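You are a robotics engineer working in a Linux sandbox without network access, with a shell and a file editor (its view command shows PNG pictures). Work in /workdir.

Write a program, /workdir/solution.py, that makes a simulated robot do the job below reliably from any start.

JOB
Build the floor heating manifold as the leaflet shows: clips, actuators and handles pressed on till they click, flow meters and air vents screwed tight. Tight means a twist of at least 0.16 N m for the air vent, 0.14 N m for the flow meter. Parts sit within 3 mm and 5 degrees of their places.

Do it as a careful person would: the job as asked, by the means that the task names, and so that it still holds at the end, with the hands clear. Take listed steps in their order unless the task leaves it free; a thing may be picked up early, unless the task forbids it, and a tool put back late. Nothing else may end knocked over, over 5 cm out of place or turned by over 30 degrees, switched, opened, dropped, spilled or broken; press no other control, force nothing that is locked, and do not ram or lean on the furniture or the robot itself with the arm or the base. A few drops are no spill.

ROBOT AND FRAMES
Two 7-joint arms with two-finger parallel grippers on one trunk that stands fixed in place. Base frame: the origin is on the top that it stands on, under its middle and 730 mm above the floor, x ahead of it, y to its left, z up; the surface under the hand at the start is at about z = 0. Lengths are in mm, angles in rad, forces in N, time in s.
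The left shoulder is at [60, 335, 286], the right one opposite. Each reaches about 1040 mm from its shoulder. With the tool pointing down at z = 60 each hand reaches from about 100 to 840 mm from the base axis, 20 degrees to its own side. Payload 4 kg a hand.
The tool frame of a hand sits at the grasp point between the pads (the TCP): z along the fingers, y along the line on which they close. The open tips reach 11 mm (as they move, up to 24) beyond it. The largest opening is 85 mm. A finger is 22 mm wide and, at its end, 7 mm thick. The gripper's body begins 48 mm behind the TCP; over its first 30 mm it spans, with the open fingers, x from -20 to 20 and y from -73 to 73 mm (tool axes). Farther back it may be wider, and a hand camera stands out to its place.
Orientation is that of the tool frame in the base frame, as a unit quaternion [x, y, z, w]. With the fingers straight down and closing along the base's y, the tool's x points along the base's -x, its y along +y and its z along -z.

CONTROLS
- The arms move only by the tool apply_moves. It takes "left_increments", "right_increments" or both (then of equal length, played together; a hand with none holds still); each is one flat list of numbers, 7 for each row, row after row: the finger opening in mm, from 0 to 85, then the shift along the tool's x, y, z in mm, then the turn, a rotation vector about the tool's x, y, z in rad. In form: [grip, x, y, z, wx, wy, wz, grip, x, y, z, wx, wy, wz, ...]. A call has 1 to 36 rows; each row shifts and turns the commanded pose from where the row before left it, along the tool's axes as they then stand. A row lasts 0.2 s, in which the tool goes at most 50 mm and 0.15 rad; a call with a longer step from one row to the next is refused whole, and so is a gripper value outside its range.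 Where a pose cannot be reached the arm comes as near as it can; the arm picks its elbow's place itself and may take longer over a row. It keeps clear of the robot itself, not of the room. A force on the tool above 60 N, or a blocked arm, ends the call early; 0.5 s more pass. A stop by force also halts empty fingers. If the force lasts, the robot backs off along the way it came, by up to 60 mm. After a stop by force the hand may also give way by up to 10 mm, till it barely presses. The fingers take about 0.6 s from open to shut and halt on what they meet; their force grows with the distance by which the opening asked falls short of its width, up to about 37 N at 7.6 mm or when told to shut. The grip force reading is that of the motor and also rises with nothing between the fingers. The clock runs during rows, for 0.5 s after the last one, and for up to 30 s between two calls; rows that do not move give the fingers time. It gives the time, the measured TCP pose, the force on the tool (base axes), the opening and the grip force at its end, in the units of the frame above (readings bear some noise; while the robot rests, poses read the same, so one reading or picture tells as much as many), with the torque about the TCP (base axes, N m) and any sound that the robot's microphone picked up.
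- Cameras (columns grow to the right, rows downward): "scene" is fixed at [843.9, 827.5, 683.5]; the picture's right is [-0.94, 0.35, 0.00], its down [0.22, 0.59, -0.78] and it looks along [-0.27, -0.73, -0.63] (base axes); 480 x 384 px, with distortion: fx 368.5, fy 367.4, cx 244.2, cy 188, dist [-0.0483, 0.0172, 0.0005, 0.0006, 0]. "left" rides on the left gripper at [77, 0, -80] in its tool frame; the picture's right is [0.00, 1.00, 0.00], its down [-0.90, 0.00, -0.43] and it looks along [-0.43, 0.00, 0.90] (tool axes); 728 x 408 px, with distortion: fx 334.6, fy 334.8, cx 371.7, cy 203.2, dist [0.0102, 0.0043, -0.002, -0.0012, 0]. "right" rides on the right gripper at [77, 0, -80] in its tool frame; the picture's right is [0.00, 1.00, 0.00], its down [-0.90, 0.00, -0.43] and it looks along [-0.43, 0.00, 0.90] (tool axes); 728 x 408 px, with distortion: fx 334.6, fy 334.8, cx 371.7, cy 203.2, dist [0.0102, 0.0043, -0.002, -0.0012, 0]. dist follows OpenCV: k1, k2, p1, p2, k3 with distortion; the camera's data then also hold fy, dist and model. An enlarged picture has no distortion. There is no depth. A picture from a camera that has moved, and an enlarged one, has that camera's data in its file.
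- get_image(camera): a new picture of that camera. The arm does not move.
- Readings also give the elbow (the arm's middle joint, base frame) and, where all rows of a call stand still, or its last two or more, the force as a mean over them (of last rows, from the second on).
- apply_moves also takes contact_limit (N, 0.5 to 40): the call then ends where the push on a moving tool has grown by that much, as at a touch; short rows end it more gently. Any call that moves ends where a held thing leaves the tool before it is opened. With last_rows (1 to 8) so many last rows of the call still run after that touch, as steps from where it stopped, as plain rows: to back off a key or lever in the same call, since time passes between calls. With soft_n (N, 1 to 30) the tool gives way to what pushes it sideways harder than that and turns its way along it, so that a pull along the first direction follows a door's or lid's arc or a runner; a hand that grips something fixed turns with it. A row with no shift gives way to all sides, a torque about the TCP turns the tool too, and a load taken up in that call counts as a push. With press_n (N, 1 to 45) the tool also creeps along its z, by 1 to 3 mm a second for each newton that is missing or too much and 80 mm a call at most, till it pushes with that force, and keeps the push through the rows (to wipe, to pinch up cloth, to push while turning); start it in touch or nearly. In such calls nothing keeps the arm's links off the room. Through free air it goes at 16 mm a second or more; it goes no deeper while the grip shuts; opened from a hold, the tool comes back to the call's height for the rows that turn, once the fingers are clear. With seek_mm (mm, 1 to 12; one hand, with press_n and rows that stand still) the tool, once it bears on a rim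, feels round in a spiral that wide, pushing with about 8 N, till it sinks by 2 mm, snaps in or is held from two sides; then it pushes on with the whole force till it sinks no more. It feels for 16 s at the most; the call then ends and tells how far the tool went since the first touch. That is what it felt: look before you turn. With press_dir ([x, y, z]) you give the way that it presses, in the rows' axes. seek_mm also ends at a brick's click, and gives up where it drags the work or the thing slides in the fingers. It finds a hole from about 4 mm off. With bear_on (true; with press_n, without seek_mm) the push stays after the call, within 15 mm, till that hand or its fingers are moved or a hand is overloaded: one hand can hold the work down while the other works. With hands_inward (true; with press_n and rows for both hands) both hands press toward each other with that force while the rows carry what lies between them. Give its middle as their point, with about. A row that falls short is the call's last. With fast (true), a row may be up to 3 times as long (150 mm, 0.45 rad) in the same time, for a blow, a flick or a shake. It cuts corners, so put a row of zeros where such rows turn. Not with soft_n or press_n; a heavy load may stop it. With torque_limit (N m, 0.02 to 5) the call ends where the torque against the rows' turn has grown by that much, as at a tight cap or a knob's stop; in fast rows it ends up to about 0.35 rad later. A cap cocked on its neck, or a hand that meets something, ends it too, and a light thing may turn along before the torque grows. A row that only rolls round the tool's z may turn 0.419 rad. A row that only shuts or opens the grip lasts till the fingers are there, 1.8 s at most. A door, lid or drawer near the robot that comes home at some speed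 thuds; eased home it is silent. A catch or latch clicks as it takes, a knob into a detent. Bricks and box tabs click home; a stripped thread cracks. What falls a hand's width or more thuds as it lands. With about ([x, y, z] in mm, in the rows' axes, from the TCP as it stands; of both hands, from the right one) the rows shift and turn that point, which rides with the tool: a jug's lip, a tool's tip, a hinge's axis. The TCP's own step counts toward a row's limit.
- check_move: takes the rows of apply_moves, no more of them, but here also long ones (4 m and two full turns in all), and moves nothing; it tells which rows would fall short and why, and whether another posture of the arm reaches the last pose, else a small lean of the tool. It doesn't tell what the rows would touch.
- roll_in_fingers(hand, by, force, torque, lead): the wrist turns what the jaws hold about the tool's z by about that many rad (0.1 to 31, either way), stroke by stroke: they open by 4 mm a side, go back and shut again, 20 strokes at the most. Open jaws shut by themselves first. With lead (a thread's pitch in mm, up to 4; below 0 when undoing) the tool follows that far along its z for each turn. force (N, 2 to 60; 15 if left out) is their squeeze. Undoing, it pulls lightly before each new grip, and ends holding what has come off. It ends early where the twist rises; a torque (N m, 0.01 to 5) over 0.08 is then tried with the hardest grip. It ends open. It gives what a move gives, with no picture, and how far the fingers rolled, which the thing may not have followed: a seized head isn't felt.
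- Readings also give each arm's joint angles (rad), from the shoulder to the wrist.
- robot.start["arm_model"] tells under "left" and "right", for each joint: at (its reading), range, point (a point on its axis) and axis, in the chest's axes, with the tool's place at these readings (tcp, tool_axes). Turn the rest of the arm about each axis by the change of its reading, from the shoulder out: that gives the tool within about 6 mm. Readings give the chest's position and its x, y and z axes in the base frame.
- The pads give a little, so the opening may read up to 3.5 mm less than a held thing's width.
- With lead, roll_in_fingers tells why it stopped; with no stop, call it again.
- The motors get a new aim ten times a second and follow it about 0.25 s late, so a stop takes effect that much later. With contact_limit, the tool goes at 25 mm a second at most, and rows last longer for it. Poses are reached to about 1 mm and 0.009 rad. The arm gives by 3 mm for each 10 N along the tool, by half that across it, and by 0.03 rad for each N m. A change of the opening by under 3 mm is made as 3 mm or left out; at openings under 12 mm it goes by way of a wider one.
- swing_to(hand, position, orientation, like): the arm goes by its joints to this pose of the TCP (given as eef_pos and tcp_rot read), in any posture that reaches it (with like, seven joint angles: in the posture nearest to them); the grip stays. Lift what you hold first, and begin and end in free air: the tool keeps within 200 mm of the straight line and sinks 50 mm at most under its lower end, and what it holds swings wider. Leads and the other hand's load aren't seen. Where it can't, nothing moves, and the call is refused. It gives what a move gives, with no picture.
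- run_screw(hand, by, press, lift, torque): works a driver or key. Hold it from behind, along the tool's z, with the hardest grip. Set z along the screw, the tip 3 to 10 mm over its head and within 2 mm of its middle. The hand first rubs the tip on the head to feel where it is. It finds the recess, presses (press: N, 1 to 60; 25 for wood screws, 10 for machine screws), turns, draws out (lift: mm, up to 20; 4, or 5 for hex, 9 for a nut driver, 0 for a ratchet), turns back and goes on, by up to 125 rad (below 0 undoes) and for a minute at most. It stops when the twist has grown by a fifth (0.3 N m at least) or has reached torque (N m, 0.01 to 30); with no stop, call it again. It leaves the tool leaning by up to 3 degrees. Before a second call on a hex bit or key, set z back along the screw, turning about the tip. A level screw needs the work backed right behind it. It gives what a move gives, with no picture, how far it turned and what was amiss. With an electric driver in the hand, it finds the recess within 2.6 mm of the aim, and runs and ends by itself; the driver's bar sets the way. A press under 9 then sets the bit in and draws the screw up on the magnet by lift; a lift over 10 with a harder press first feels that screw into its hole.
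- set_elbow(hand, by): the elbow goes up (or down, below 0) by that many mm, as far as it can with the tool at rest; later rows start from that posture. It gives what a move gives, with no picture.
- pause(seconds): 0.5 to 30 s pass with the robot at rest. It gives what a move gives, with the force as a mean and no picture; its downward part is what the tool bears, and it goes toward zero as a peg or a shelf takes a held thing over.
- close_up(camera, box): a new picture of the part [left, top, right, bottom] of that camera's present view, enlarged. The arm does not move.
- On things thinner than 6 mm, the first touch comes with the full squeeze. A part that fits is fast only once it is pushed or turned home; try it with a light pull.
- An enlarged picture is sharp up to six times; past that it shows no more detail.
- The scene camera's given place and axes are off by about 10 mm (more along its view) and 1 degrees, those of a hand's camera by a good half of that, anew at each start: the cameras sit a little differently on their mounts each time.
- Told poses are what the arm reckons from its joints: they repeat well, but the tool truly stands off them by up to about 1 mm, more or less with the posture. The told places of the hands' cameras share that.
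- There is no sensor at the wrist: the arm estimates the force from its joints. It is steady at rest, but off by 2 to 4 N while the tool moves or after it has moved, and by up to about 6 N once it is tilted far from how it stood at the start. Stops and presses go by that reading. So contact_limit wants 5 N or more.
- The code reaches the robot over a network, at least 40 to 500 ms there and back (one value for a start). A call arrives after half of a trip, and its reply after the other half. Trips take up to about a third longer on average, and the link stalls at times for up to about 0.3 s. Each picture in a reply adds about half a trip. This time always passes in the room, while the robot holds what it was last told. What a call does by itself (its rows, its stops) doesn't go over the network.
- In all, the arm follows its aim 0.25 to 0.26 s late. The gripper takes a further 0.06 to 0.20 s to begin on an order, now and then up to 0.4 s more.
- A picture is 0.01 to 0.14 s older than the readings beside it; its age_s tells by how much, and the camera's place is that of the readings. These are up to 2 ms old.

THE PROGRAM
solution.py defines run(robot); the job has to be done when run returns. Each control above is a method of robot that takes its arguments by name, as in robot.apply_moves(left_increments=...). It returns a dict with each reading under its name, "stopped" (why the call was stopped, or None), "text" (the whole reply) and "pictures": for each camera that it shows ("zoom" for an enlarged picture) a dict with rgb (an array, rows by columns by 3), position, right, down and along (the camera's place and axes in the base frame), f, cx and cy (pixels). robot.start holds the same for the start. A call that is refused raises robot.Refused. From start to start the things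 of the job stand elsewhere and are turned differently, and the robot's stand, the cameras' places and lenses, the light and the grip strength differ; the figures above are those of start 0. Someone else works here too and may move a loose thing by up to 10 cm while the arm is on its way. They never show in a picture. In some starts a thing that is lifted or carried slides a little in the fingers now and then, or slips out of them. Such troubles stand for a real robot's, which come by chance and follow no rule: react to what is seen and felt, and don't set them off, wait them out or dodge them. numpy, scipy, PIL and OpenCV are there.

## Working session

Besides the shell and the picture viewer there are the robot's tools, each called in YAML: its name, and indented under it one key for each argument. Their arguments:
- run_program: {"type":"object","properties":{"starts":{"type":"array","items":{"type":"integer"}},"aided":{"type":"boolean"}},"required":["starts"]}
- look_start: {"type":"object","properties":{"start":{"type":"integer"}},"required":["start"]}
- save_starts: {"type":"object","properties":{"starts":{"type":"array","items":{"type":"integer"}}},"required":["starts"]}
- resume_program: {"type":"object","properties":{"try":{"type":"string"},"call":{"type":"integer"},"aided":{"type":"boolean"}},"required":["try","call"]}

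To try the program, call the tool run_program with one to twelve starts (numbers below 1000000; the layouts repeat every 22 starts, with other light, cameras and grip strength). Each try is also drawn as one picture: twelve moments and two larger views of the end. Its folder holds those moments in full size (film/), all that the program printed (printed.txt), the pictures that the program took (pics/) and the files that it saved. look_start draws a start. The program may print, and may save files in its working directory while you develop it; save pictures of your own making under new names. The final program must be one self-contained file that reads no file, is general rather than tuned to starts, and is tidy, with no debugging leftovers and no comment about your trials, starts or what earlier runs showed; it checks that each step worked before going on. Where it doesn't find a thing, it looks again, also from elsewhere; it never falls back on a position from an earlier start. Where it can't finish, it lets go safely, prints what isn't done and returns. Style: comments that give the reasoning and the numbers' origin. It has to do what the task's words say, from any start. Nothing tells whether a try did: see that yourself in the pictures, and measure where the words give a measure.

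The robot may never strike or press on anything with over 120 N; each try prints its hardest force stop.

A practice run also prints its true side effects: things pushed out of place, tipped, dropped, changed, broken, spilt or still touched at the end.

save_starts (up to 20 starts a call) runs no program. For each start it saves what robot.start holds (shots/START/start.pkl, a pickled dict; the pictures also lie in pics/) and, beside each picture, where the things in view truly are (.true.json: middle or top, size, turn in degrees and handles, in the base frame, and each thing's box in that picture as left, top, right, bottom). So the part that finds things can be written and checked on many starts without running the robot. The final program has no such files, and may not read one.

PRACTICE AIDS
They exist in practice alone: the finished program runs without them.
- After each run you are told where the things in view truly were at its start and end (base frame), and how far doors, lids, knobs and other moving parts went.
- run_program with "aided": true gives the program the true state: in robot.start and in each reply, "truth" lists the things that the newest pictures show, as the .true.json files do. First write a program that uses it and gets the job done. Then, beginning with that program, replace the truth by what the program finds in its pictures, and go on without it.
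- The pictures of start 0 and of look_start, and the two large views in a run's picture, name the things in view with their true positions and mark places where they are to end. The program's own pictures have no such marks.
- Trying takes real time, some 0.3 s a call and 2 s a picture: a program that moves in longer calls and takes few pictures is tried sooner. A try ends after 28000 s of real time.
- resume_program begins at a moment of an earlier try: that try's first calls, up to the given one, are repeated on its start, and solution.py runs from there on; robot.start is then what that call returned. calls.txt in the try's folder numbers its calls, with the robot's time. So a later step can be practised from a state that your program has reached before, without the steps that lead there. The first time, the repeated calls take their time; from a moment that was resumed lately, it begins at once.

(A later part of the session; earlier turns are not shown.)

```bash
cd /workdir && cat dev/30_vision.py
```

```text
# ---------------------------------------------------------------------------------------------
# Seeing.  A part is found in two stages: poses are tried at random till its surface falls on
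# pixels of its colours in every view, then its outline is fitted to the edges in those views.
# ---------------------------------------------------------------------------------------------

class Camera:
    """A hand's camera: where it sits on the tool, and how it renders the mat's brown."""

    TOLD = pose((77, 0, -80), np.array([[0, 1, 0], [-0.9033, 0, -0.429], [-0.429, 0, 0.9033]]).T)

    def __init__(self):
        self.mount = self.TOLD.copy()
        self.mat = np.array([0.22, -0.2, 4.2])


def ramp(x, zero, one):
    return np.clip((x - zero) / (one - zero), 0, 1)


def sample(image, pixels):
    flat = pixels.reshape(-1, 1, 2).astype(np.float32)
    parts = [cv2.remap(image, flat[i:i + 32000], None, cv2.INTER_LINEAR, borderMode=cv2.BORDER_REPLICATE)
             for i in range(0, len(flat), 32000)]
    return np.concatenate(parts).reshape(pixels.shape[:-1] + image.shape[2:])


COLOURS = ('red', 'blue', 'brass', 'grey', 'dark', 'white', 'glass')


def distance_to(mask):
    return cv2.distanceTransform(1 - mask.astype(np.uint8), cv2.DIST_L2, 3).clip(0, 1000)


class View:
    """One picture of a hand's camera, rid of its distortion."""

    known = ()  # things that are known to be in it

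    def __init__(self, picture, camera, tcp, opening, distance=None):
        # The camera's axes are told more finely than the tool's, so they give the tool's turn too.
        axes = np.array([picture['right'], picture['down'], picture['along']]).T
        self.tool = pose(tcp, Rotation.from_matrix(axes @ Camera.TOLD[:3, :3].T).as_matrix())
        self.camera, self.opening = camera, opening
        self.f, self.centre = picture['f'], np.array([picture['cx'], picture['cy']])
        self.rgba = cv2.cvtColor(picture['rgb'], cv2.COLOR_RGB2RGBA)
        if 'dist' in picture:
            lenses = [np.array([[self.f, 0, picture['cx']], [0, fy, picture['cy']], [0, 0, 1]]) for fy in (picture['fy'], self.f)]
            self.rgba = cv2.undistort(self.rgba, lenses[0], np.array(picture['dist']), None, lenses[1])
        self.scale = self.f / (distance or max(self.pose[2, 3] - 30, 80))  # pixels for a mm on what it shows, at most

    def forget(self):
        """Drops what was worked out from the picture, to free memory or after a new calibration."""
        for name in ('log', 'open', 'backdrop', 'colours', 'misses', 'edges'):
            vars(self).pop(name, None)

    @property
    def pose(self):
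        return self.tool @ self.camera.mount

    def pixels(self, in_camera):
        return self.centre + self.f * in_camera[..., :2] / np.maximum(in_camera[..., 2:], 1)

    def project(self, points):
        return self.pixels(apply(inv(self.pose), points))

    def sees(self, points):
        pixels = self.project(points)
        return (sample(self.open, pixels) > 0) & (sample(self.backdrop[0], pixels) < points[..., 2] + 6)

    def among(self, things):
        """The same picture, with some things known: they hide what is below them, and account for their colours."""
        self.forget()
        view = copy.copy(self)
        view.known = things
        return view

    def paint(self, image, in_tool, value):
        q = apply(inv(self.camera.mount), in_tool)
        if q[:, 2].min() > 10:
            cv2.fillConvexPoly(image, cv2.convexHull(self.pixels(q).astype(np.int32)), value)

    def open(self):
        """1 where the picture shows the room: not at its border, nor behind the fingers."""
        shown = self.rgba[..., 3] // 255
        for corners in box_corners(finger_boxes(self.opening)):
            self.paint(shown, corners, 0)
        return cv2.erode(shown, np.ones((7, 7)), borderValue=0)

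    def backdrop(self):
        """For each pixel that shows a known solid, the height of that solid's top, and its colour as a bit."""
        tops, bits = np.full(self.open.shape, -1000, np.int16), np.zeros(self.open.shape, np.uint8)
        solids = [(apply(thing.T, corners), colour or 'grey') for thing in self.known for colour, corners in thing.kind.shape.solids]
        for corners, colour in sorted(solids, key=lambda solid: solid[0][:, 2].max()):
            for image, value in ((tops, int(corners[:, 2].max())), (bits, 1 << COLOURS.index(colour))):
                self.paint(image, apply(inv(self.tool), corners), value)
        return cv2.dilate(tops, np.ones((5, 5))), bits

    def log(self):
        return np.log(cv2.GaussianBlur(self.rgba[..., :3].astype(np.float32), (0, 0), 0.8) + 15)

    def tints(self):
        """Redness, blueness and brightness as logarithms, in which shade changes only the last."""
        r, g, b = cv2.split(np.log(np.exp(self.log) - 11))
        return np.dstack([r - g, b - g, (r + g + b) / 3])

    def colours(self):
        """How much each pixel looks like each of COLOURS, from 0 to 255, judged against the mat."""
        a, b, y = cv2.split(self.tints() - self.camera.mat.astype(np.float32))
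        # Grey things are cooler than the mat and the wood; shade is a little warmer than light.
        grey = ramp(b - a - 0.22 * np.minimum(y, 0), 0.11, 0.24) * ramp(b - a, 0.85, 0.65) * ramp(a, 0.2, 0.08)
        brass = ramp(b, -0.2, -0.38) * ramp(a - 0.3 * y + 0.2 * b, 0.45, 0.25)
        brass = cv2.morphologyEx(brass, cv2.MORPH_CLOSE, np.ones((2 * int(4 * self.scale) + 1,) * 2))  # over the glints
        dark = ramp(y, 0.2, -0.1)
        if self.known:  # grey metal in shade is as dark as a clip, but shade is wider
            dip = cv2.morphologyEx(y, cv2.MORPH_BLACKHAT, np.ones((2 * int(12 * self.scale) + 1,) * 2))
            dark = np.where(self.backdrop[1] > 0, ramp(dip, 0.15, 0.5), dark)
        likeness = (ramp(a + 0.3 * b, 0.12, 0.35), ramp(b - a, 0.55, 0.8), brass, grey, grey * dark,
                    grey * ramp(y, 0.1, 0.4), grey * ramp(y, -0.25, 0.05))
        return np.array([(255 * image).astype(np.uint8) for image in likeness])

    def misses(self):
        """For each colour, by how many pixels each pixel misses the rim of a patch of it.

        A miss to the inside counts less, since patches run together.  It is -1 where the picture can't tell:
        behind the fingers, on known things of that colour, and on expanses of it wider than any part.
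        """
        maps, (tops, bits) = [], self.backdrop
        for k, colour in enumerate(self.colours):
            taken = (bits == 1 << k) | (COLOURS[k] in ('white', 'glass')) & (bits == 1 << COLOURS.index('grey')) & (tops > PLATE_TOP + 5)
            free = (self.open > 0) & (cv2.dilate(taken.astype(np.uint8), np.ones((7, 7))) == 0)
            patches = (cv2.medianBlur((colour > 127).astype(np.uint8), 3) > 0) & free
            inside = distance_to(~patches & free)
            expanse = patches & (distance_to(patches & (inside > 34 * self.scale)) < 37 * self.scale)
            miss = np.where(patches, 0.4 * inside, distance_to(patches & ~expanse))
            maps.append(np.where(expanse | ~free, -1, miss))
        return np.array(maps, np.float16)

    def edges(self):
        """For eight directions, how surely an edge that runs that way passes within a mm or two."""
        gx, gy = (cv2.Sobel(self.log, -1, *order, scale=0.25) for order in ((1, 0), (0, 1)))
        xx, xy, yy = (gx * gx).sum(2), (gx * gy).sum(2), (gy * gy).sum(2)
        runs, strength = np.arctan2(2 * xy, xx - yy) + np.pi, (xx + yy) / (xx + yy + (0.1 / max(self.scale, 1) ** 0.5) ** 2)
        near = np.ones((2 * int(self.scale + 0.5) + 1,) * 2)
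        return np.array([cv2.GaussianBlur(cv2.dilate(strength * ramp(np.cos(runs - k * np.pi / 4), 0.4, 0.9), near), (0, 0), self.scale)
                         for k in range(8)], np.float16)


def outline(shape, C, spacing):
    """Points on the visible edges between the colours of a shape whose pose in a camera's frame is C.

    Gives them in the shape's frame, spacing mm apart, with their outward normals in the picture, the
    colour within, and whether the room lies beyond.
    """
    in_camera = apply(C, shape.corners)
    colours = np.array([COLOURS.index(c) if c else -1 for c in shape.colours] + [-1])
    drawn = (colours[:-1] >= 0) & (np.minimum.reduceat(in_camera[:, 2], shape.first_corner[:-1]) > 40)
    if not drawn.any():
        return None
    depth = in_camera[:, 2].clip(40).mean()
    corners, found = depth * in_camera[:, :2] / in_camera[:, 2:].clip(40), []
    for k in np.flatnonzero(drawn):
        first = shape.first_corner[k]
        a = first + cv2.convexHull(corners[first:shape.first_corner[k + 1]].astype(np.float32), returnPoints=False)[:, 0]
        b = np.roll(a, -1)
        sides = corners[b] - corners[a]
        lengths = np.linalg.norm(sides, axis=1)
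        along = np.arange(spacing / 2, lengths.sum(), spacing)
        i = np.searchsorted(np.cumsum(lengths), along)
        left = ((np.cumsum(lengths)[i] - along) / lengths[i])[:, None]
        found.append((shape.corners[a[i]] * left + shape.corners[b[i]] * (1 - left),
                      sides[i, ::-1] * [1, -1] / lengths[i, None], np.full(len(i), k)))
    points, normals, solids = map(np.concatenate, zip(*found))
    q, back = apply(C, points), inv(C)
    within, beyond = (shape.cast(back[:3, 3], (q + d * np.pad(normals, ((0, 0), (0, 1)))) @ back[:3, :3].T)[1] for d in (-0.4, 0.9))
    keep = (within == solids) & (colours[beyond] != colours[solids])
    return [a[keep] for a in (points, normals, colours[solids], beyond < 0)]


@functools.lru_cache(None)
def sketches(kind, sights=300):
    """A part's outline as seen from all round: sight lines, and for each points, tangents and colours."""
    z = np.linspace(-1, 1, 2 * sights + 1)[1::2]
    a = np.arange(sights) * np.pi * (3 - np.sqrt(5))
    lines, drawn = np.column_stack([np.sqrt(1 - z * z) * np.cos(a), np.sqrt(1 - z * z) * np.sin(a), z]), []
    for line in lines:
        C = shift(z=300) @ tip_onto(line, Z) @ shift(*-kind.shape.middle)
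        points, normals, colours, _ = outline(kind.shape, C, min(kind.shape.radius / 12, 5))
        i = np.linspace(0, len(points) - 1, 36 if kind in LOOSE else 100).astype(int)
        drawn.append((points[i], (normals[i, ::-1] * [-1, 1]) @ C[:2, :3], colours[i]))
    points, tangents, colours = map(np.array, zip(*drawn))
    return lines.astype(np.float32), points.astype(np.float32), tangents.astype(np.float32), colours


def edge_strength(view, points, tangents):
    """For bits of line in the camera's frame: how well edges bear them out, whether they show, and where."""
    runs = tangents[..., :2] * points[..., 2:] - points[..., :2] * tangents[..., 2:]
    way = np.round(np.arctan2(runs[..., 1], runs[..., 0]) * (8 / np.pi)).astype(int) % 8
    u, v = np.moveaxis((view.pixels(points) + 0.5).clip(0, np.array(view.open.shape[::-1]) - 1).astype(int), -1, 0)
    heights = points @ view.pose[2, :3].astype(np.float32) + view.pose[2, 3]
    return view.edges[way, v, u].astype(np.float32), (view.open[v, u] > 0) & (view.backdrop[0][v, u] < heights + 6), (v, u)


def mismatch(kind, poses, views, reach):
    """For each pose, how badly the part's outline misses its colours, and the edges; both from 0 to 1."""
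    lines, points, tangents, colours = sketches(kind)
    total = np.zeros((2, len(poses)))
    for view in views:
        C = (inv(view.pose) @ poses).astype(np.float32)
        R, t = C[:, :3, :3].transpose(0, 2, 1), C[:, None, :3, 3]
        sight = ((kind.shape.middle.astype(np.float32) @ R + t[:, 0])[:, None] @ C[:, :3, :3])[:, 0]
        i = (sight @ lines.T).argmax(1)
        q = points[i] @ R + t
        strength, shown, (v, u) = edge_strength(view, q, tangents[i] @ R)
        miss = view.misses[colours[i], v, u].astype(np.float32)
        total[0] += np.where((miss < 0) | ~shown, 0.3, np.minimum(miss * q[..., 2] / view.f / reach, 1)).mean(1)
        total[1] += np.where(shown, 1 - strength, 0.6).mean(1)
    return total / len(views)


def edge_offsets(view, pixels, normals, within, apart, spread):
    """How far along its normal each point is from the likeliest edge, and how good that edge is.

    A good edge is strong and near, and has the part's colour on its inner side and, where the part
    stands apart from the room, not on its outer side.
    """
    steps = np.arange(-int(2.5 * spread) - 3, int(2.5 * spread) + 4)
    line = pixels[:, None] + steps[:, None] * normals[:, None]
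    profile = sum(sample(view.log, line + t * normals[:, None, ::-1] * [1, -1]) for t in (-1.2, 0, 1.2)) / 3
    slope = np.linalg.norm(profile[:, 2:] - profile[:, :-2], axis=2)
    before, here, after = slope[:, :-2], slope[:, 1:-1], slope[:, 2:]
    offsets = steps[2:-2] + np.clip(0.5 * (before - after) / np.minimum(before - 2 * here + after, -1e-6), -1, 1)
    own = np.zeros(line.shape[:2])
    for colour in set(within):
        own[within == colour] = sample(view.colours[colour], line[within == colour]) / 255
    worth = ((here >= before) & (here > after)) * here ** 2 / (here ** 2 + 0.06 ** 2) * (0.3 + 0.7 * own[:, :-4])
    worth *= np.exp(-0.5 * (offsets / spread) ** 2)
    worth *= 1 - 0.5 * own[:, 4:] * apart[:, None]
    best = np.arange(len(pixels)), worth.argmax(1)
    return offsets[best], worth[best]


ANY_POSE = np.array([20, 20, 20, 0.5, 0.5, 0.5])
LEVEL = np.array([20, 20, 0.3, 0.003, 0.003, 0.5])


def fit(thing, views, spreads=(2.5, 1.8, 1.2, 0.8, 0.6, 0.5), doubt=ANY_POSE, others=(), calibrate=False):
    """Moves a thing till its outline lies on the pictures' edges; gives the share of it that does.

    Edges are looked for within each of the spreads (mm) in turn.  doubt says how far the given pose
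    may be off along and about the base's axes; others may hide the thing.  With calibrate, the
    camera's mount is fitted too.  Each view may also be off by the 0.3 mm of the arm's reckoning.
    """
    shape, moved, slips = thing.kind.shape, np.zeros(12 + 2 * len(views)), np.zeros((len(views), 2))
    prior = 1 / np.concatenate([doubt, np.array([10, 10, 10, 0.02, 0.02, 0.02]) * (1 if calibrate else 1e-5),
                                np.full(slips.size, 0.3)]) ** 2
    share = 0.0
    for spread in spreads:
        rows, errors, weights, worths = [], [], [], []
        for k, view in enumerate(views):
            eye = view.pose @ shift(*slips[k])
            C = inv(eye) @ thing.T
            scale = view.f / max(apply(C, shape.middle)[2], 20)
            edges = outline(shape, C, np.clip(shape.radius / 18, 3 / scale, 10 / scale))
            if edges is None:
                continue
            points, normals, within, apart = edges
            P, q = apply(thing.T, points), apply(C, points)
            pixels = view.pixels(q)
            shown = sample(view.open, pixels) > 0
            for other in others:
                back = inv(other.T)
                shown &= other.kind.shape.cast(apply(back, eye[:3, 3]), (P - eye[:3, 3]) @ back[:3, :3].T)[0] > 0.99
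            offsets, worth = edge_offsets(view, pixels, normals, within, apart, max(0.9, spread * scale))
            across = np.column_stack([normals, -(normals * q[:, :2]).sum(1) / q[:, 2]])
            in_base = across @ eye[:3, :3].T
            row = np.zeros((len(P), len(moved)))
            row[:, :12] = np.hstack([in_base, np.cross(P - thing.middle, in_base), -across, -np.cross(q, across)])
            row[:, 12 + 2 * k:14 + 2 * k] = -across[:, :2]
            rows.append(row[shown])
            errors.append((offsets * q[:, 2] / view.f)[shown])
            weights.append((worth / max(spread, 0.9 / scale) ** 2)[shown])
            worths.append(worth[shown])
        if sum(map(len, rows)) < 12:
            return 0.0
        A, b, w = np.vstack(rows), np.concatenate(errors), np.concatenate(weights)
        step = np.zeros(len(moved))
        for _ in range(3):
            robust = w / (1 + ((b - A @ step) / (0.3 + spread / 2)) ** 2)
            step = np.linalg.solve(A.T @ (A * robust[:, None]) + np.diag(prior), A.T @ (robust * b) - prior * moved)
        moved += step
        middle = shift(*thing.middle)
        thing.T = middle @ nudge(step) @ inv(middle) @ thing.T
        slips += step[12:].reshape(-1, 2)
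        if calibrate:
            views[0].camera.mount = views[0].camera.mount @ nudge(step[6:12])
        share = np.concatenate(worths).mean()
    return share


def level_poses(points, yaws):
    poses = np.tile(np.eye(4), (len(yaws), 1, 1))
    poses[:, :3, :3], poses[:, :3, 3] = Rotation.from_rotvec(np.outer(yaws, Z)).as_matrix(), points
    return poses


def on_level(view, pixels, z):
    """Where the sight lines through those pixels meet the height z."""
    rays = np.column_stack([(pixels - view.centre) / view.f, np.ones(len(pixels))]) @ view.pose[:3, :3].T
    return view.pose[:3, 3] + rays * (z - view.pose[2, 3]) / np.minimum(rays[:, 2:], -0.05)


def find_plate(view):
    """The plate, by its red and blue stripes, each brighter in its colour than both its flanks."""
    a, b, _ = cv2.split(view.tints())
    warmth = cv2.GaussianBlur(a - b, (0, 0), 1.0)
    lines = np.array([[(x, y + flank, 0) for x in np.linspace(-92, 92, 17)] for y in BAR_Y.values() for flank in (0, -15, 15)])

    def contrast(poses):
        pixels = view.project(lines.reshape(-1, 3) @ poses[:, :3, :3].transpose(0, 2, 1) + poses[:, None, :3, 3])
        w = sample(warmth, pixels).reshape(len(poses), 6, -1)
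        shown = sample(view.open, pixels).reshape(len(poses), 6, -1)[:, ::3]
        both = np.stack([w[:, 0] - w[:, 1:3].max(1), w[:, 4:].min(1) - w[:, 3]], axis=1).clip(-0.2, 0.5) * shown
        both[..., [0, -1]] *= -1  # the stripes end at 80 mm from the middle
        return both.mean(2).min(1)

    rows, columns = np.nonzero((warmth - cv2.blur(warmth, (31, 31)) < -0.3)[::3, ::3] & (view.open[::3, ::3] > 0))
    if not len(rows):
        return None
    rng = np.random.default_rng(0)
    blue = on_level(view, 3.0 * np.column_stack([columns, rows]), PLATE_TOP)
    poses = level_poses(blue[rng.integers(len(blue), size=20000)], rng.uniform(-np.pi, np.pi, 20000)) @ shift(y=-BAR_Y['blue'])
    for size in (6, 4, 2, 1):
        best = poses[np.argsort(-contrast(poses))[:30]]
        steps = level_poses(rng.normal(0, size, (40, 3)) * [2, 1, 0], rng.normal(0, size / 100, 40))
        poses = np.concatenate([best, (best[:, None] @ steps).reshape(-1, 4, 4)])
    scores = contrast(poses)
    return Thing(PLATE, poses[scores.argmax()]) if scores.max() > 0.2 else None


def learn_mat(views, plate):
    """Takes the mat's colour from either side of the plate; the median passes over the parts there."""
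    points = apply(plate.T, [(s * x, y, MAT_TOP - PLATE_TOP) for s in (-1, 1) for x in range(180, 380, 12) for y in range(-200, 80, 12)])
    views[0].camera.mat = np.median(np.vstack([sample(v.tints(), v.project(points))[v.sees(points)] for v in views]), axis=0)
    for view in views:
        view.forget()


def calibrate(views, plates):
    """Fits a camera's mount from views of the plate with the hand turned different ways.

    plates are what each view shows by itself.  They differ by the mount's sideways error, which
    turns with the hand; once that is out, the edges give the rest.
    """
    camera = views[0].camera
    A = np.vstack([np.hstack([np.eye(2), -view.tool[:2, :2]]) for view in views])
    x, y, forward, sideways = np.linalg.lstsq(A, np.concatenate([p.T[:2, 3] for p in plates]), rcond=None)[0]
    camera.mount = shift(forward, sideways) @ camera.mount
    plate = Thing(PLATE, pose((x, y, PLATE_TOP), plates[0].T[:3, :3]))
    learn_mat(views, plate)
    share = fit(plate, views, (5, 4, 3, 3, 2, 2, 1.5, 1, 0.8, 0.6, 0.5), LEVEL, calibrate=True)
    learn_mat(views, plate)
    return plate, share
```

```bash
cd /workdir && cat dev/35_find.py; cat dev/90_dev.py; cat dev/v0.py; cat build.py ctx.sh
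```

```text
# ---------------------------------------------------------------------------------------------
# The bench: what stands where.
# ---------------------------------------------------------------------------------------------

class Bench:
    """The kit's frame, and what is known to stand and lie on the table."""

    TABLE = (-760, 480), (-276, 262)  # the part of the table top that is searched

    def __init__(self, plate):
        self.frame = shift(*plate.T[:2, 3]) @ turn(Z, yaw_of(plate.T))
        self.plate, self.woodwork = plate, Thing(WOODWORK, self.frame)
        self.furniture = [plate, self.woodwork, Thing(TRUNK, np.eye(4))]
        self.bars, self.fitted, self.loose = {}, [], []
        self.reserved = (-280, 220), (-280, 130)  # nothing is put down there: the manifold's place and the bars' way to it

    @property
    def fixed(self):
        return self.furniture + list(self.bars.values()) + self.fitted

    def besides(self, *things):
        return [t for t in self.fixed + self.loose if t not in things]

    def local(self, points):
        return apply(inv(self.frame), points)

    def within(self, points, area, margin=0.0):
        local = self.local(points)
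        return np.all([(local[..., i] > lo + margin) & (local[..., i] < hi - margin) for i, (lo, hi) in enumerate(area)], axis=0)

    def ground(self, points, margin=0.0):
        return MAT_TOP * self.within(points, MAT, margin)

    def over_bar(self, points):
        found = np.zeros(points.shape[:-1], bool)
        for bar in self.bars.values():
            x, y, _ = np.moveaxis(apply(inv(bar.T), points), -1, 0)
            found |= (x > -217) & (x < 160) & (np.abs(y) < 18)
        return found

    def way_out(self, thing):
        """The shift that takes a part out from under a bar; none, for most."""
        for bar in self.bars.values():
            x, y, z = apply(inv(bar.T) @ thing.T, thing.kind.shape.skin).T
            under = (x > -217) & (x < 160) & (np.abs(y) < 17) & (z < -26)
            if under.any() and thing.kind in LOOSE:
                side = np.sign(y.mean())
                return shift(*(17 - side * y[under]).max() * side * bar.T[:3, 1])
        return np.eye(4)


def is_same(kind, A, B, mm, rad):
    """Whether two poses of a part differ by less than that, its symmetry aside."""
    return (np.linalg.norm(apply(A, kind.shape.middle) - apply(B, kind.shape.middle)) < mm
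            and A[:3, 2] @ B[:3, 2] > np.cos(rad) and (kind.fold == ROUND or abs(A[:3, 0] @ B[:3, 0]) > np.cos(rad)))


def overlap(a, b):
    """The share of a's surface that lies in b: well inside it, or also on its surface if b may be the same part."""
    if np.linalg.norm(a.middle - b.middle) > a.kind.shape.radius + b.kind.shape.radius:
        return 0.0
    return np.mean(b.kind.shape.gap(apply(inv(b.T) @ a.T, a.kind.shape.skin[::7])) < (0.5 if b.kind in LOOSE else -1.8))


def guesses(kind, seed, views, bench, rng, count=3):
    """A few unlike poses near a point in which the part's outline matches the views."""
    shape = kind.shape
    corners = shape.corners[::1 + len(shape.corners) // 60] - shape.middle
    lift = max(seed[2] - MAT_TOP - 25, 0)  # on a bar, it may hang down its sides or lie on its ports

    def heights(turns, middles):
        points = corners @ turns.transpose(0, 2, 1) + middles[:, None]
        return (points[..., 2] - bench.ground(points, 2)).min(1)

    def cost(turns, middles, size):
        poses = np.tile(np.eye(4), (len(turns), 1, 1))
        poses[:, :3, :3], poses[:, :3, 3] = turns, middles - turns @ shape.middle
        colour, edge = mismatch(kind, poses, views, 5 + 7 * size)
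        height = heights(turns, middles)
        return poses, colour + (1 - size / 2) * edge + 0.03 * np.maximum(-2 - height, 0) + 0.004 * np.maximum(height - 3 - 1.5 * lift, 0)

    # Most parts lie on a side, so most trial poses do; the others lean any way.  The best of them
    # each breed ever closer variants and keep their own best, which keeps them unlike.
    sides = Rotation.from_rotvec(np.outer(rng.uniform(0, 7, 1600), Z)) * Rotation.create_group('O')[rng.integers(24, size=1600)]
    turns = np.concatenate([sides.as_matrix(), Rotation.random(800, random_state=rng).as_matrix()])
    middles = seed + rng.normal(0, 10, (len(turns), 3))
    middles[:, 2] += lift * rng.uniform(0.7, 1.5, len(turns)) - heights(turns, middles)
    poses, costs = cost(turns, middles, 1.2)
    for size, lines in ((1, 60), (0.8, 50), (0.6, 40), (0.5, 30), (0.4, 24), (0.3, 20), (0.2, 16)):
        if costs.min() > 0.95 and size < 0.5:
            return []
        best = np.argsort(costs)[:lines]
        steps = rng.normal(0, size, (lines, 16, 6)) * [4, 4, 1.5, 0.15, 0.15, 0.25] * rng.uniform(0.3, 1.5, (lines, 16, 1))
        steps[:, 0] = 0
        turns = Rotation.from_rotvec(steps[..., 3:].reshape(-1, 3)).as_matrix() @ np.repeat(turns[best], 16, axis=0)
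        middles = (middles[best, None] + steps[..., :3]).reshape(-1, 3)
        poses, costs = cost(turns, middles, size)
        best = 16 * np.arange(lines) + costs.reshape(lines, 16).argmin(1)
        turns, middles, poses, costs = turns[best], middles[best], poses[best], costs[best]
    chosen = []
    for i in np.argsort(costs):
        if costs[i] < costs.min() + 0.2 and not any(is_same(kind, poses[i], T, 6, 0.35) for T in chosen):
            chosen.append(poses[i])
    return [Thing(kind, T) for T in chosen[:count]]


def refine(thing, views, others=(), **options):
    """Fits a thing's outline, and notes how well edges and colours then agree with it."""
    others = [o for o in others if np.linalg.norm(o.middle - thing.middle) < o.kind.shape.radius + 70]
    share = fit(thing, views, others=others, **options)
    colour, edge = mismatch(thing.kind, thing.T[None], views, 6)[:, 0]
    thing.quality = (share + 1 - edge) / 2 - colour / 2
    return thing.quality


GOOD, FAIR, SURE = 0.35, 0.45, 0.55  # a part in plain view gets about 0.7, and what only looks like one under 0.45


def seeds(colour, views, bench, centre, radius):
    """Points near a centre where the views agree on a small patch of a colour, the clearest first."""
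    steps, k = np.arange(-radius, radius + 1, 4.0), COLOURS.index(colour)
    grid = np.stack([*np.meshgrid(steps, steps), np.zeros((len(steps),) * 2)], axis=2) + [centre[0], centre[1], 0]
    grid[..., 2] = np.where(bench.over_bar(grid), BAR_IN_SADDLES, bench.ground(grid)) + (25 if colour == 'white' else 12)
    votes, count = np.zeros((2, len(steps), len(steps)), np.float32)
    for view in views:
        pixels = view.project(grid)
        shown = sample((view.misses[k] >= 0).astype(np.uint8), pixels) * view.sees(grid)
        votes += shown * (sample(view.colours[k], pixels) / 255)
        count += shown
    votes = (votes / np.maximum(count, min(2, len(views)))) ** 2
    votes = cv2.GaussianBlur(votes, (0, 0), 1.5) - cv2.GaussianBlur(votes, (0, 0), 9)
    votes *= bench.within(grid, bench.TABLE, 3) & (np.linalg.norm(grid[..., :2] - centre[:2], axis=2) < radius)
    peaks = (votes == cv2.dilate(votes, np.ones((7, 7)))) & (votes > (0.3 if colour == 'white' else 0.1))
    return grid[peaks][np.argsort(-votes[peaks])]


def find_parts(views, bench, centre, radius, known, kinds=LOOSE, rivals=()):
    """The loose parts within a radius, other than the known things; of rivals for a place, the best."""
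    rng, trials, sure = np.random.default_rng(0), list(rivals), list(known)
    for colour in ('red', 'brass', 'blue', 'white', 'dark'):
        for seed in seeds(colour, views, bench, centre, radius):
            near = sorted((v for v in views if v.sees(seed[None])[0]), key=lambda v: np.linalg.norm(v.pose[:3, 3] - seed) / v.f)[:4]
            for kind in kinds:
                if colour in (kind.colour, kind.shape.colours[1]) and all(t.kind.shape.gap(apply(inv(t.T), [seed]))[0] > 4 for t in sure):
                    things = guesses(kind, seed, near, bench, rng)
                    things.sort(key=lambda t: -refine(t, near, sure))
                    trials += things
                    sure += [t for t in things[:1] if t.quality > SURE]
    found = []
    for thing in sorted(trials, key=lambda t: -t.quality):
        if thing.quality > GOOD and all(overlap(thing, t) < 0.08 for t in known + found):
            found.append(thing)
    return found


def find_leaflet(views, bench):
    """The leaflet, by its lower edge and its sides; it stands somewhere behind the plate."""
    top = LEAFLET.shape.corners[2] * [0, 1, 1]
    lines = [(np.linspace((-210, 0, 6), (210, 0, 6), 30), X)] + [(np.linspace((x, 0, 6), top * 0.7 + x * X, 14), unit(top)) for x in (-210, 210)]

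    def score(x):
        poses, total = bench.frame @ level_poses(x * [1, 1, 0], x[:, 2]), 0
        for points, tangent in lines:
            seen, count = 0, 4
            for view in views:
                C = inv(view.pose) @ poses
                strength, shown, _ = edge_strength(view, points @ C[:, :3, :3].transpose(0, 2, 1) + C[:, None, :3, 3], C[:, None, :3, :3] @ tangent)
                seen, count = seen + (strength * shown).sum(1), count + shown.sum(1)
            total = total + seen / count
        return total / 3

    rng = np.random.default_rng(0)
    x = rng.uniform((-200, 115, -0.35), (200, 260, 0.35), (12000, 3))
    for size in (8, 5, 3, 2):
        best = x[np.argsort(-score(x))[:100]]
        x = np.vstack([best, np.repeat(best, 15, axis=0) + rng.normal(0, size, (1500, 3)) * [1.5, 1, 0.005]])
    x = x[score(x).argmax()]
    return Thing(LEAFLET, bench.frame @ shift(x[0], x[1]) @ turn(Z, x[2]))


def find_bar(colour, views, bench, low, high):
    """A bar whose tube lies within bounds on its place and on its roll, pitch and yaw in the kit's frame."""
    kind, rng = BARS[colour], np.random.default_rng(0)

    def poses(x):
        T = level_poses(x[:, :3], x[:, 5])
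        T[:, :3, :3] = Rotation.from_euler('xyz', x[:, 3:]).as_matrix()
        return bench.frame @ T @ inv(TUBE)

    def cost(x, size):
        return mismatch(kind, poses(x), views, 5 + 7 * size).sum(0)

    x = rng.uniform(low, high, (6000, 6))
    costs = cost(x, 1.2)
    for size, lines in ((1, 100), (0.8, 80), (0.6, 60), (0.5, 50), (0.4, 40), (0.3, 30), (0.2, 20), (0.15, 20)):
        steps = rng.normal(0, size, (lines, 24, 6)) * [8, 4, 5, 0.2, 0.025, 0.025] * rng.uniform(0.3, 1.5, (lines, 24, 1))
        steps[:, 0] = 0
        x = np.clip(x[np.argsort(costs)[:lines], None] + steps, low, high)
        costs = cost(x.reshape(-1, 6), size).reshape(lines, 24)
        x, costs = x[np.arange(lines), costs.argmin(1)], costs.min(1)
    bars = [Thing(kind, T) for T in poses(x[np.argsort(costs)[:5]])]
    return max(bars, key=lambda bar: refine(bar, views, doubt=np.where(np.equal(low, high), LEVEL, ANY_POSE)))


def settle(thing, bench):
    """Takes out what a fit leaves loose: a part that nearly rests on level ground does, and a round one has any spin."""
    kind = thing.kind
    ups = np.vstack([Z, -Z, *kind.sides, *kind.ready])
    if kind.fold == ROUND:
        thing.T = thing.T @ turn(Z, np.arctan2(thing.T[2, 1], thing.T[2, 0]))
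    up = ups[(ups @ thing.T[2, :3]).argmax()]
    middle = shift(*thing.middle)
    T = middle @ tip_onto(thing.T[:3, :3] @ up, Z) @ inv(middle) @ thing.T
    corners = apply(T, kind.shape.corners)
    gap = corners[:, 2].min() - bench.ground(thing.middle)
    if up @ thing.T[2, :3] > np.cos(0.08) and (abs(gap) < 2 or kind in THERMOMETERS.values()):
        thing.T = raised(T, -gap * (abs(gap) < 2))
# ======== development harness ========
import pickle, time, traceback
np.set_printoptions(precision=1, suppress=True, linewidth=200)
LOG = open('log.txt', 'w', buffering=1); CALLS = [0]; VIEWS = []; JOB = [None]; LAST = [85]; PICS = [0]
BEGUN = time.time(); TIMES = {}
_print = print
def log(*a): _print(*a, file=LOG)
def print(*a): log('!! #%d' % CALLS[0], *a)
KINDS = {k.name: k for k in [*LOOSE, *BARS.values(), PLATE, WOODWORK, LEAFLET, TRUNK]}
def pack(ts): return [(t.kind.name, t.T.tolist(), float(t.quality)) for t in ts]
def unpack(ts):
    out = []
    for n, T, q in ts:
        out.append(Thing(KINDS[n], np.array(T))); out[-1].quality = q
    return out
def desc(t):
    b = JOB[0].bench
    return '%s%s t%d q%.2f' % (t.kind.name, b.local(t.middle) if b else '', np.degrees(t.tilt), t.quality)
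class Spy:
    def __init__(s, r): s.r = r; s.start = r.start; s.Refused = r.Refused
    def __getattr__(s, name):
        def call(**kw):
            if time.time() - BEGUN > CAP: raise TimeUp()
            CALLS[0] += 1
            t0 = time.time()
            try: d = getattr(s.r, name)(**kw); TIMES[name] = TIMES.get(name, 0) + time.time() - t0
            except s.Refused as e:
                a = JOB[0].arms[kw.get('hand') == 'right']; CALLS[0] -= 1
                log('   REFUSED', name, e, a.joints.round(2).tolist(), np.round(kw.get('like', 0), 2).tolist(), a.tool[:3, 3], np.array(kw.get('position', 0))); raise
            TIMES['sim'] = d.get('clock', TIMES.get('sim', 0))
            side = kw.get('hand') or ('left' if 'left_increments' in kw else 'right' if 'right_increments' in kw else None)
            opts = {k: v for k, v in kw.items() if k not in ('left_increments', 'right_increments', 'hand', 'position', 'orientation', 'like')}
            shut = name == 'apply_moves' and len(kw[side + '_increments']) == 7 and kw[side + '_increments'][0] == 0 and not any(kw[side + '_increments'])
            if side and ((opts and opts != {'contact_limit': 8}) or d['stopped'] or d.get('heard') or (shut and LAST[0] != 0)):
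                b = JOB[0].bench; p = np.array(d[side + '_eef_pos'])
                extra = ' | '.join(l for l in d['text'].split('\n') if not l.startswith(('left', 'right', 'clock', 'chest', 'truth')))
                extra = 'STOP' if 'force on the tool changed' in extra and 'heard' not in extra else extra[:420]
                log('   #%d' % CALLS[0], name[:5], side[0], opts, b.local(p) if b else p, 'F', np.array(d[side + '_contact_force']), 'Mz %.2f' % d[side + '_ft_torque'][2], 'w', d[side + '_opening'], extra)
            if name == 'apply_moves': LAST[0] = kw[side + '_increments'][0]
            return d
        return call
def wrap_method(cls, name, before=None, after=None):
    f = getattr(cls, name)
    def g(*a, **k):
        if before: before(*a, **k)
        r = f(*a, **k)
        if after: after(r, *a, **k)
        return r
    setattr(cls, name, g)
def state(j):
    b = j.bench
    return dict(cams=[(a.camera.mount.tolist(), a.camera.mat.tolist()) for a in j.arms], grips=[a.grip for a in j.arms], busy=[j.arms.index(a) for a in j.busy],
                furniture=pack(b.furniture), bars={c: pack([t]) for c, t in b.bars.items()}, fitted=pack(b.fitted), loose=pack(b.loose),
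                bars_to_do=list(j.bars_to_do), to_do=[SEATS.index(s) for s in j.to_do], calls=CALLS[0],
                loads=[a.load and (pack([a.load]), (a.grasp.tool.tolist(), a.grasp.width, a.grasp.opening)) for a in j.arms])
def restore(j, S):
    for a, (m, mat), g, l in zip(j.arms, S['cams'], S['grips'], S['loads']):
        a.camera.mount, a.camera.mat, a.grip = np.array(m), np.array(mat), g
        if l: a.load = unpack(l[0])[0]; a.grasp = Grasp(np.array(l[1][0]), *l[1][1:])
    j.busy = [j.arms[i] for i in S['busy']]; f = unpack(S['furniture']); j.bench = b = Bench(f[0]); b.furniture = f; b.woodwork = f[1]
    b.bars = {c: unpack(t)[0] for c, t in S['bars'].items()}
    for t in b.bars.values(): t.checked = True
    b.fitted = unpack(S['fitted']); b.loose = unpack(S['loose'])
    j.bars_to_do = S['bars_to_do']; b.reserved = b.reserved if j.bars_to_do else ((-280, 220), (LANE, 130)); j.to_do = [SEATS[i] for i in S['to_do']]; CALLS[0] = S['calls']
    for a in j.arms: a.to_leaflet = inv(f[-1].T @ turn(X, SHEET_SLOPE))
    for a in j.arms: a.whole = View(j.robot.get_image(camera=a.side)['pictures'][a.side], a.camera, a.tool[:3, 3], a.opening)
def checkpoint(j, what):
    log('== #%d %s (cpu %.0f, pics %d, %.0f s, sim %.0f)' % (CALLS[0], what, time.process_time(), PICS[0], time.time() - BEGUN, TIMES.get('sim', 0)))
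    with open('states.txt', 'a') as f: f.write(repr(state(j)) + '\n')
def saw(v, arm, *a, **k):
    PICS[0] += 1; v.tag = CALLS[0]
    with open('views.pkl', 'ab') as f:
        pickle.dump(dict(tag=v.tag, side=arm.side, tool=v.tool, opening=float(v.opening), f=v.f, centre=v.centre, scale=v.scale, mount=arm.camera.mount, mat=arm.camera.mat,
                         png=cv2.imencode('.png', v.rgba)[1].tobytes()), f)
def record(what, views, things, **more):
    with open('fits.pkl', 'ab') as f: pickle.dump(dict(what=what, tags=[v.tag for v in views], things=pack(things), **more), f)
wrap_method(Arm, 'look', after=saw)
wrap_method(Job, 'survey', after=lambda r, j: log('survey', j.bench.frame[:3, 3], '%.1f' % np.degrees(yaw_of(j.bench.frame)), [desc(t) for t in [*j.bench.bars.values(), j.bench.furniture[-1]]], '\n  ' + '; '.join(map(desc, j.bench.loose))))
wrap_method(Job, 'lay_bar', before=lambda j, c: checkpoint(j, 'bar ' + c))
wrap_method(Job, 'fetch', before=lambda j, s: checkpoint(j, 'fetch %s' % s))
wrap_method(Job, 'mount', before=lambda j, a, s: checkpoint(j, 'mount %s' % s))
def updated(r, j, views, centre, radius, *a):
    near = [t for t in j.bench.loose if np.linalg.norm((t.middle - centre)[:2]) < radius]
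    record('update', views, near, centre=centre)
    if radius < 200: log('  #%d update' % CALLS[0], j.bench.local(centre)[:2], '; '.join(map(desc, sorted(near, key=lambda t: np.linalg.norm(t.middle - centre)))))
wrap_method(Job, 'update', after=updated)
wrap_method(Job, 'grip', before=lambda j, a, t, g, *_: log('  take', a.side[0], desc(t), 'w%d/%d c%.1f lean %d z %.1f' % (g.width, g.opening, g.cost, np.degrees(angle_between((t.T @ g.tool)[:3, 2], -Z)) * np.sign((t.T @ g.tool)[2, 0]), (t.T @ g.tool)[2, 3])))
wrap_method(Job, 'put_down', before=lambda j, a, T, **_: log('  put', j.bench.local(T[:3, 3]), 'lean %d' % (np.degrees(angle_between(T[:3, 2], -Z)) * np.sign(T[2, 0])), 'tilt %d' % np.degrees(Thing(a.load.kind, T @ a.load.T).tilt)))
_refine = refine
def refine(thing, views, others=(), **o):
    T0 = thing.T; m0 = thing.middle; q = _refine(thing, views, others, **o)
    if len(views) == 1 and 'doubt' in o:
        inhand = np.allclose(views[0].tool, np.eye(4)); K = np.eye(4) if inhand else JOB[0].bench.frame
        record('hand' if inhand else 'one', views, [thing], before=T0)
        log('   #%d %s %s q%.2f' % (CALLS[0], 'hand' if inhand else 'see', thing.kind.name, q), (thing.middle - m0) @ K[:3, :3], np.degrees(rotvec(thing.T @ inv(T0))))
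    return q
def local_seat(T, j, view, seat, part):
    record('one', [view], [Thing(j.carrier(seat)[0].kind, T @ inv(j.carrier(seat)[1]))]); log('   #%d local bar' % CALLS[0], (T - j.home(seat))[:3, 3] @ j.bench.frame[:3, :3])
wrap_method(Job, 'seat_in', after=local_seat)
wrap_method(Arm, 'swing', before=lambda a, route: log('   swing', a.side[0], *route))
wrap_method(Arm, 'low_way', after=lambda r, a, relief, T, goal, via: log('   low_way', *([len(r[1]), 'top %.0f' % max(apply(W, a.load.middle)[2] for W in r[1])] if r else ['NONE', a.joints, goal]), [JOB[0].bench.local(p)[:2].round().tolist() for p in via]))
wrap_method(Job, 'seek', before=lambda j, a, T, gap: log('   high %.1f' % (a.tool[2, 3] - T[2, 3])))
wrap_method(Job, 'on_seat', after=lambda r, j, s, views: (log('   on_seat', desc(r)), record('update', views, [r])))
_find_bar = find_bar
def find_bar(colour, views, *a):
    t = _find_bar(colour, views, *a); record('update', views, [t])
    log('   #%d find_bar' % CALLS[0], desc(t), np.degrees(Rotation.from_matrix((inv(JOB[0].bench.frame) @ t.T)[:3, :3]).as_euler('xyz'))); return t
def run(robot):
    j = JOB[0] = Job(Spy(robot))
    try:
        if RESUME: restore(j, RESUME)
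        EXTRA(j)
    except Exception:
        log(''.join(l for l in traceback.format_exc().splitlines(True) if l.startswith('  File') or not l.startswith(' '))[-900:])
    import resource; log('== end #%d cpu %.0f pics %d' % (CALLS[0], time.process_time(), PICS[0]), {k: int(v) for k, v in TIMES.items()}, resource.getrusage(0).ru_maxrss // 1000, 'MB')
CAP = 150 * 60
class TimeUp(Exception): pass
def EXTRA(j):
    try: j.work()
    except (Stuck, Hopeless) as e: print('GAVE UP', e)
    j.leave(); log('LEFT', [str(s) for s in j.to_do])
RESUME = None
# offline access to a run's views and fits
import sys,pickle,time,glob,ast; sys.path.insert(0,'.')
for f in sorted(glob.glob('dev/[0-8][0-9]_*.py')): exec(compile(open(f).read(),f,'exec'))
from tool_mont import mont
np.set_printoptions(precision=2,suppress=True,linewidth=170)
KINDS = {k.name: k for k in [*LOOSE, *BARS.values(), PLATE, WOODWORK, LEAFLET, TRUNK]}
def unpack(ts):
    out = []
    for n, T, q in ts:
        out.append(Thing(KINDS[n], np.array(T))); out[-1].quality = q
    return out
def many(f):
    out=[]
    with open(f,'rb') as h:
        while True:
            try: out.append(pickle.load(h))
            except EOFError: return out
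class Run:
    def __init__(s,name):
        s.d='runs/'+name; s.raw={v['tag']:v for v in many(s.d+'/views.pkl')}; s.fits=many(s.d+'/fits.pkl')
        try: s.states=[ast.literal_eval(l.replace('np.float64','').replace('np.int64','')) for l in open(s.d+'/states.txt')]
        except FileNotFoundError: s.states=[]
    def bench(s,tag=0):
        S=([x for x in s.states if x['calls']<=tag] or s.states[:1])[-1]; f=unpack(S['furniture']); b=Bench(f[0]); b.furniture=f; b.woodwork=f[1]
        b.bars={c:unpack(t)[0] for c,t in S['bars'].items()}; b.fitted=unpack(S['fitted']); b.loose=unpack(S['loose']); b.S=S; return b
    def view(s,tag,final=True):
        r=s.raw[tag]; v=View.__new__(View); c=Camera(); c.mount,c.mat=r['mount'],r['mat']
        if final and s.states: c.mount,c.mat=map(np.array,s.bench(tag).S['cams'][r['side']=='right'])
        v.tool,v.camera,v.opening,v.f,v.centre,v.scale=r['tool'],c,r['opening'],r['f'],r['centre'],r['scale']
        v.rgba=cv2.imdecode(np.frombuffer(r['png'],'u1'),-1); v.tag=tag; return v
    def fit(s,tag):
        f=[f for f in s.fits if tag in f['tags']][-1]; vs=[s.view(t) for t in f['tags']]
        if f['what']=='hand':
            for v in vs: v.tool=np.eye(4)
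        return vs,unpack(f['things']),f
def outl(t,view,sp):
    sh=t.kind.shape
    if None in sh.colours and t.kind in (WOODWORK,LEAFLET): sh=Shape([('red',c) for _,c in sh.solids])
    o=outline(sh,inv(view.pose)@t.T,sp)
    return [] if o is None else view.project(apply(t.T,o[0])).clip(-999,2000)
def draw(view,things,sp=3,col=(0,255,0),k=1):
    im=cv2.resize(view.rgba[:,:,2::-1],None,fx=k,fy=k,interpolation=cv2.INTER_CUBIC); im=(255*(im/255.)**0.8).astype('u1')
    for t in things:
        for p in outl(t,view,sp): cv2.circle(im,tuple(np.round(((p+.5)*k-.5)*16).astype(int)),12,col,-1,cv2.LINE_AA,4)
    return im
def crop(view,P,things=(),size=90,out=240):
    c=view.project(np.array(P,float)); h=size/2*view.f/np.linalg.norm(view.pose[:3,3]-P); sc=out/(2*h)
    M=np.array([[sc,0,out/2-sc*c[0]],[0,sc,out/2-sc*c[1]]])
    im=cv2.warpAffine(np.ascontiguousarray(view.rgba[:,:,2::-1]),M,(out,out),flags=cv2.INTER_CUBIC); im=(255*(im/255.)**0.7).astype('u1')
    for t in things:
        for p in outl(t,view,size/45): cv2.circle(im,tuple(np.round((M@[*p,1])*16).astype(int)),12,(0,255,0),-1,cv2.LINE_AA,4)
    return im
def desc(t,b): return '%s%s t%d q%.2f' % (t.kind.name, b.local(t.middle).round(1), np.degrees(t.tilt), t.quality)
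"""build.py [final] | [RUN CALL] [extra.py]"""
import sys,glob,ast
a=sys.argv[1:]
parts=[open(f).read().strip('\n') for f in sorted(glob.glob('dev/[0-8][0-9]_*.py'))]
s=parts[0]+'\n\n'+'\n\n\n'.join(parts[1:])+'\n'
if a[:1]!=['final']:
    s+='\n\n'+open('dev/90_dev.py').read()
    for x in a:
        if x.endswith('.py'): s+=open(x).read()
    if a and not a[0].endswith('.py'):
        S=[l for l in open(f'runs/{a[0]}/states.txt') if f"'calls': {a[1]}," in l][-1]
        s+='RESUME = '+S
open('solution.py','w').write(s); compile(s,'s','exec'); print(len(s.split('\n')),'lines')
# ctx.sh RUN CALL BEFORE AFTER
grep -v " swing " runs/$1/log.txt | grep -m1 -B${3:-5} -A${4:-3} "^!! #$2 " | cut -c1-${5:-210}
```

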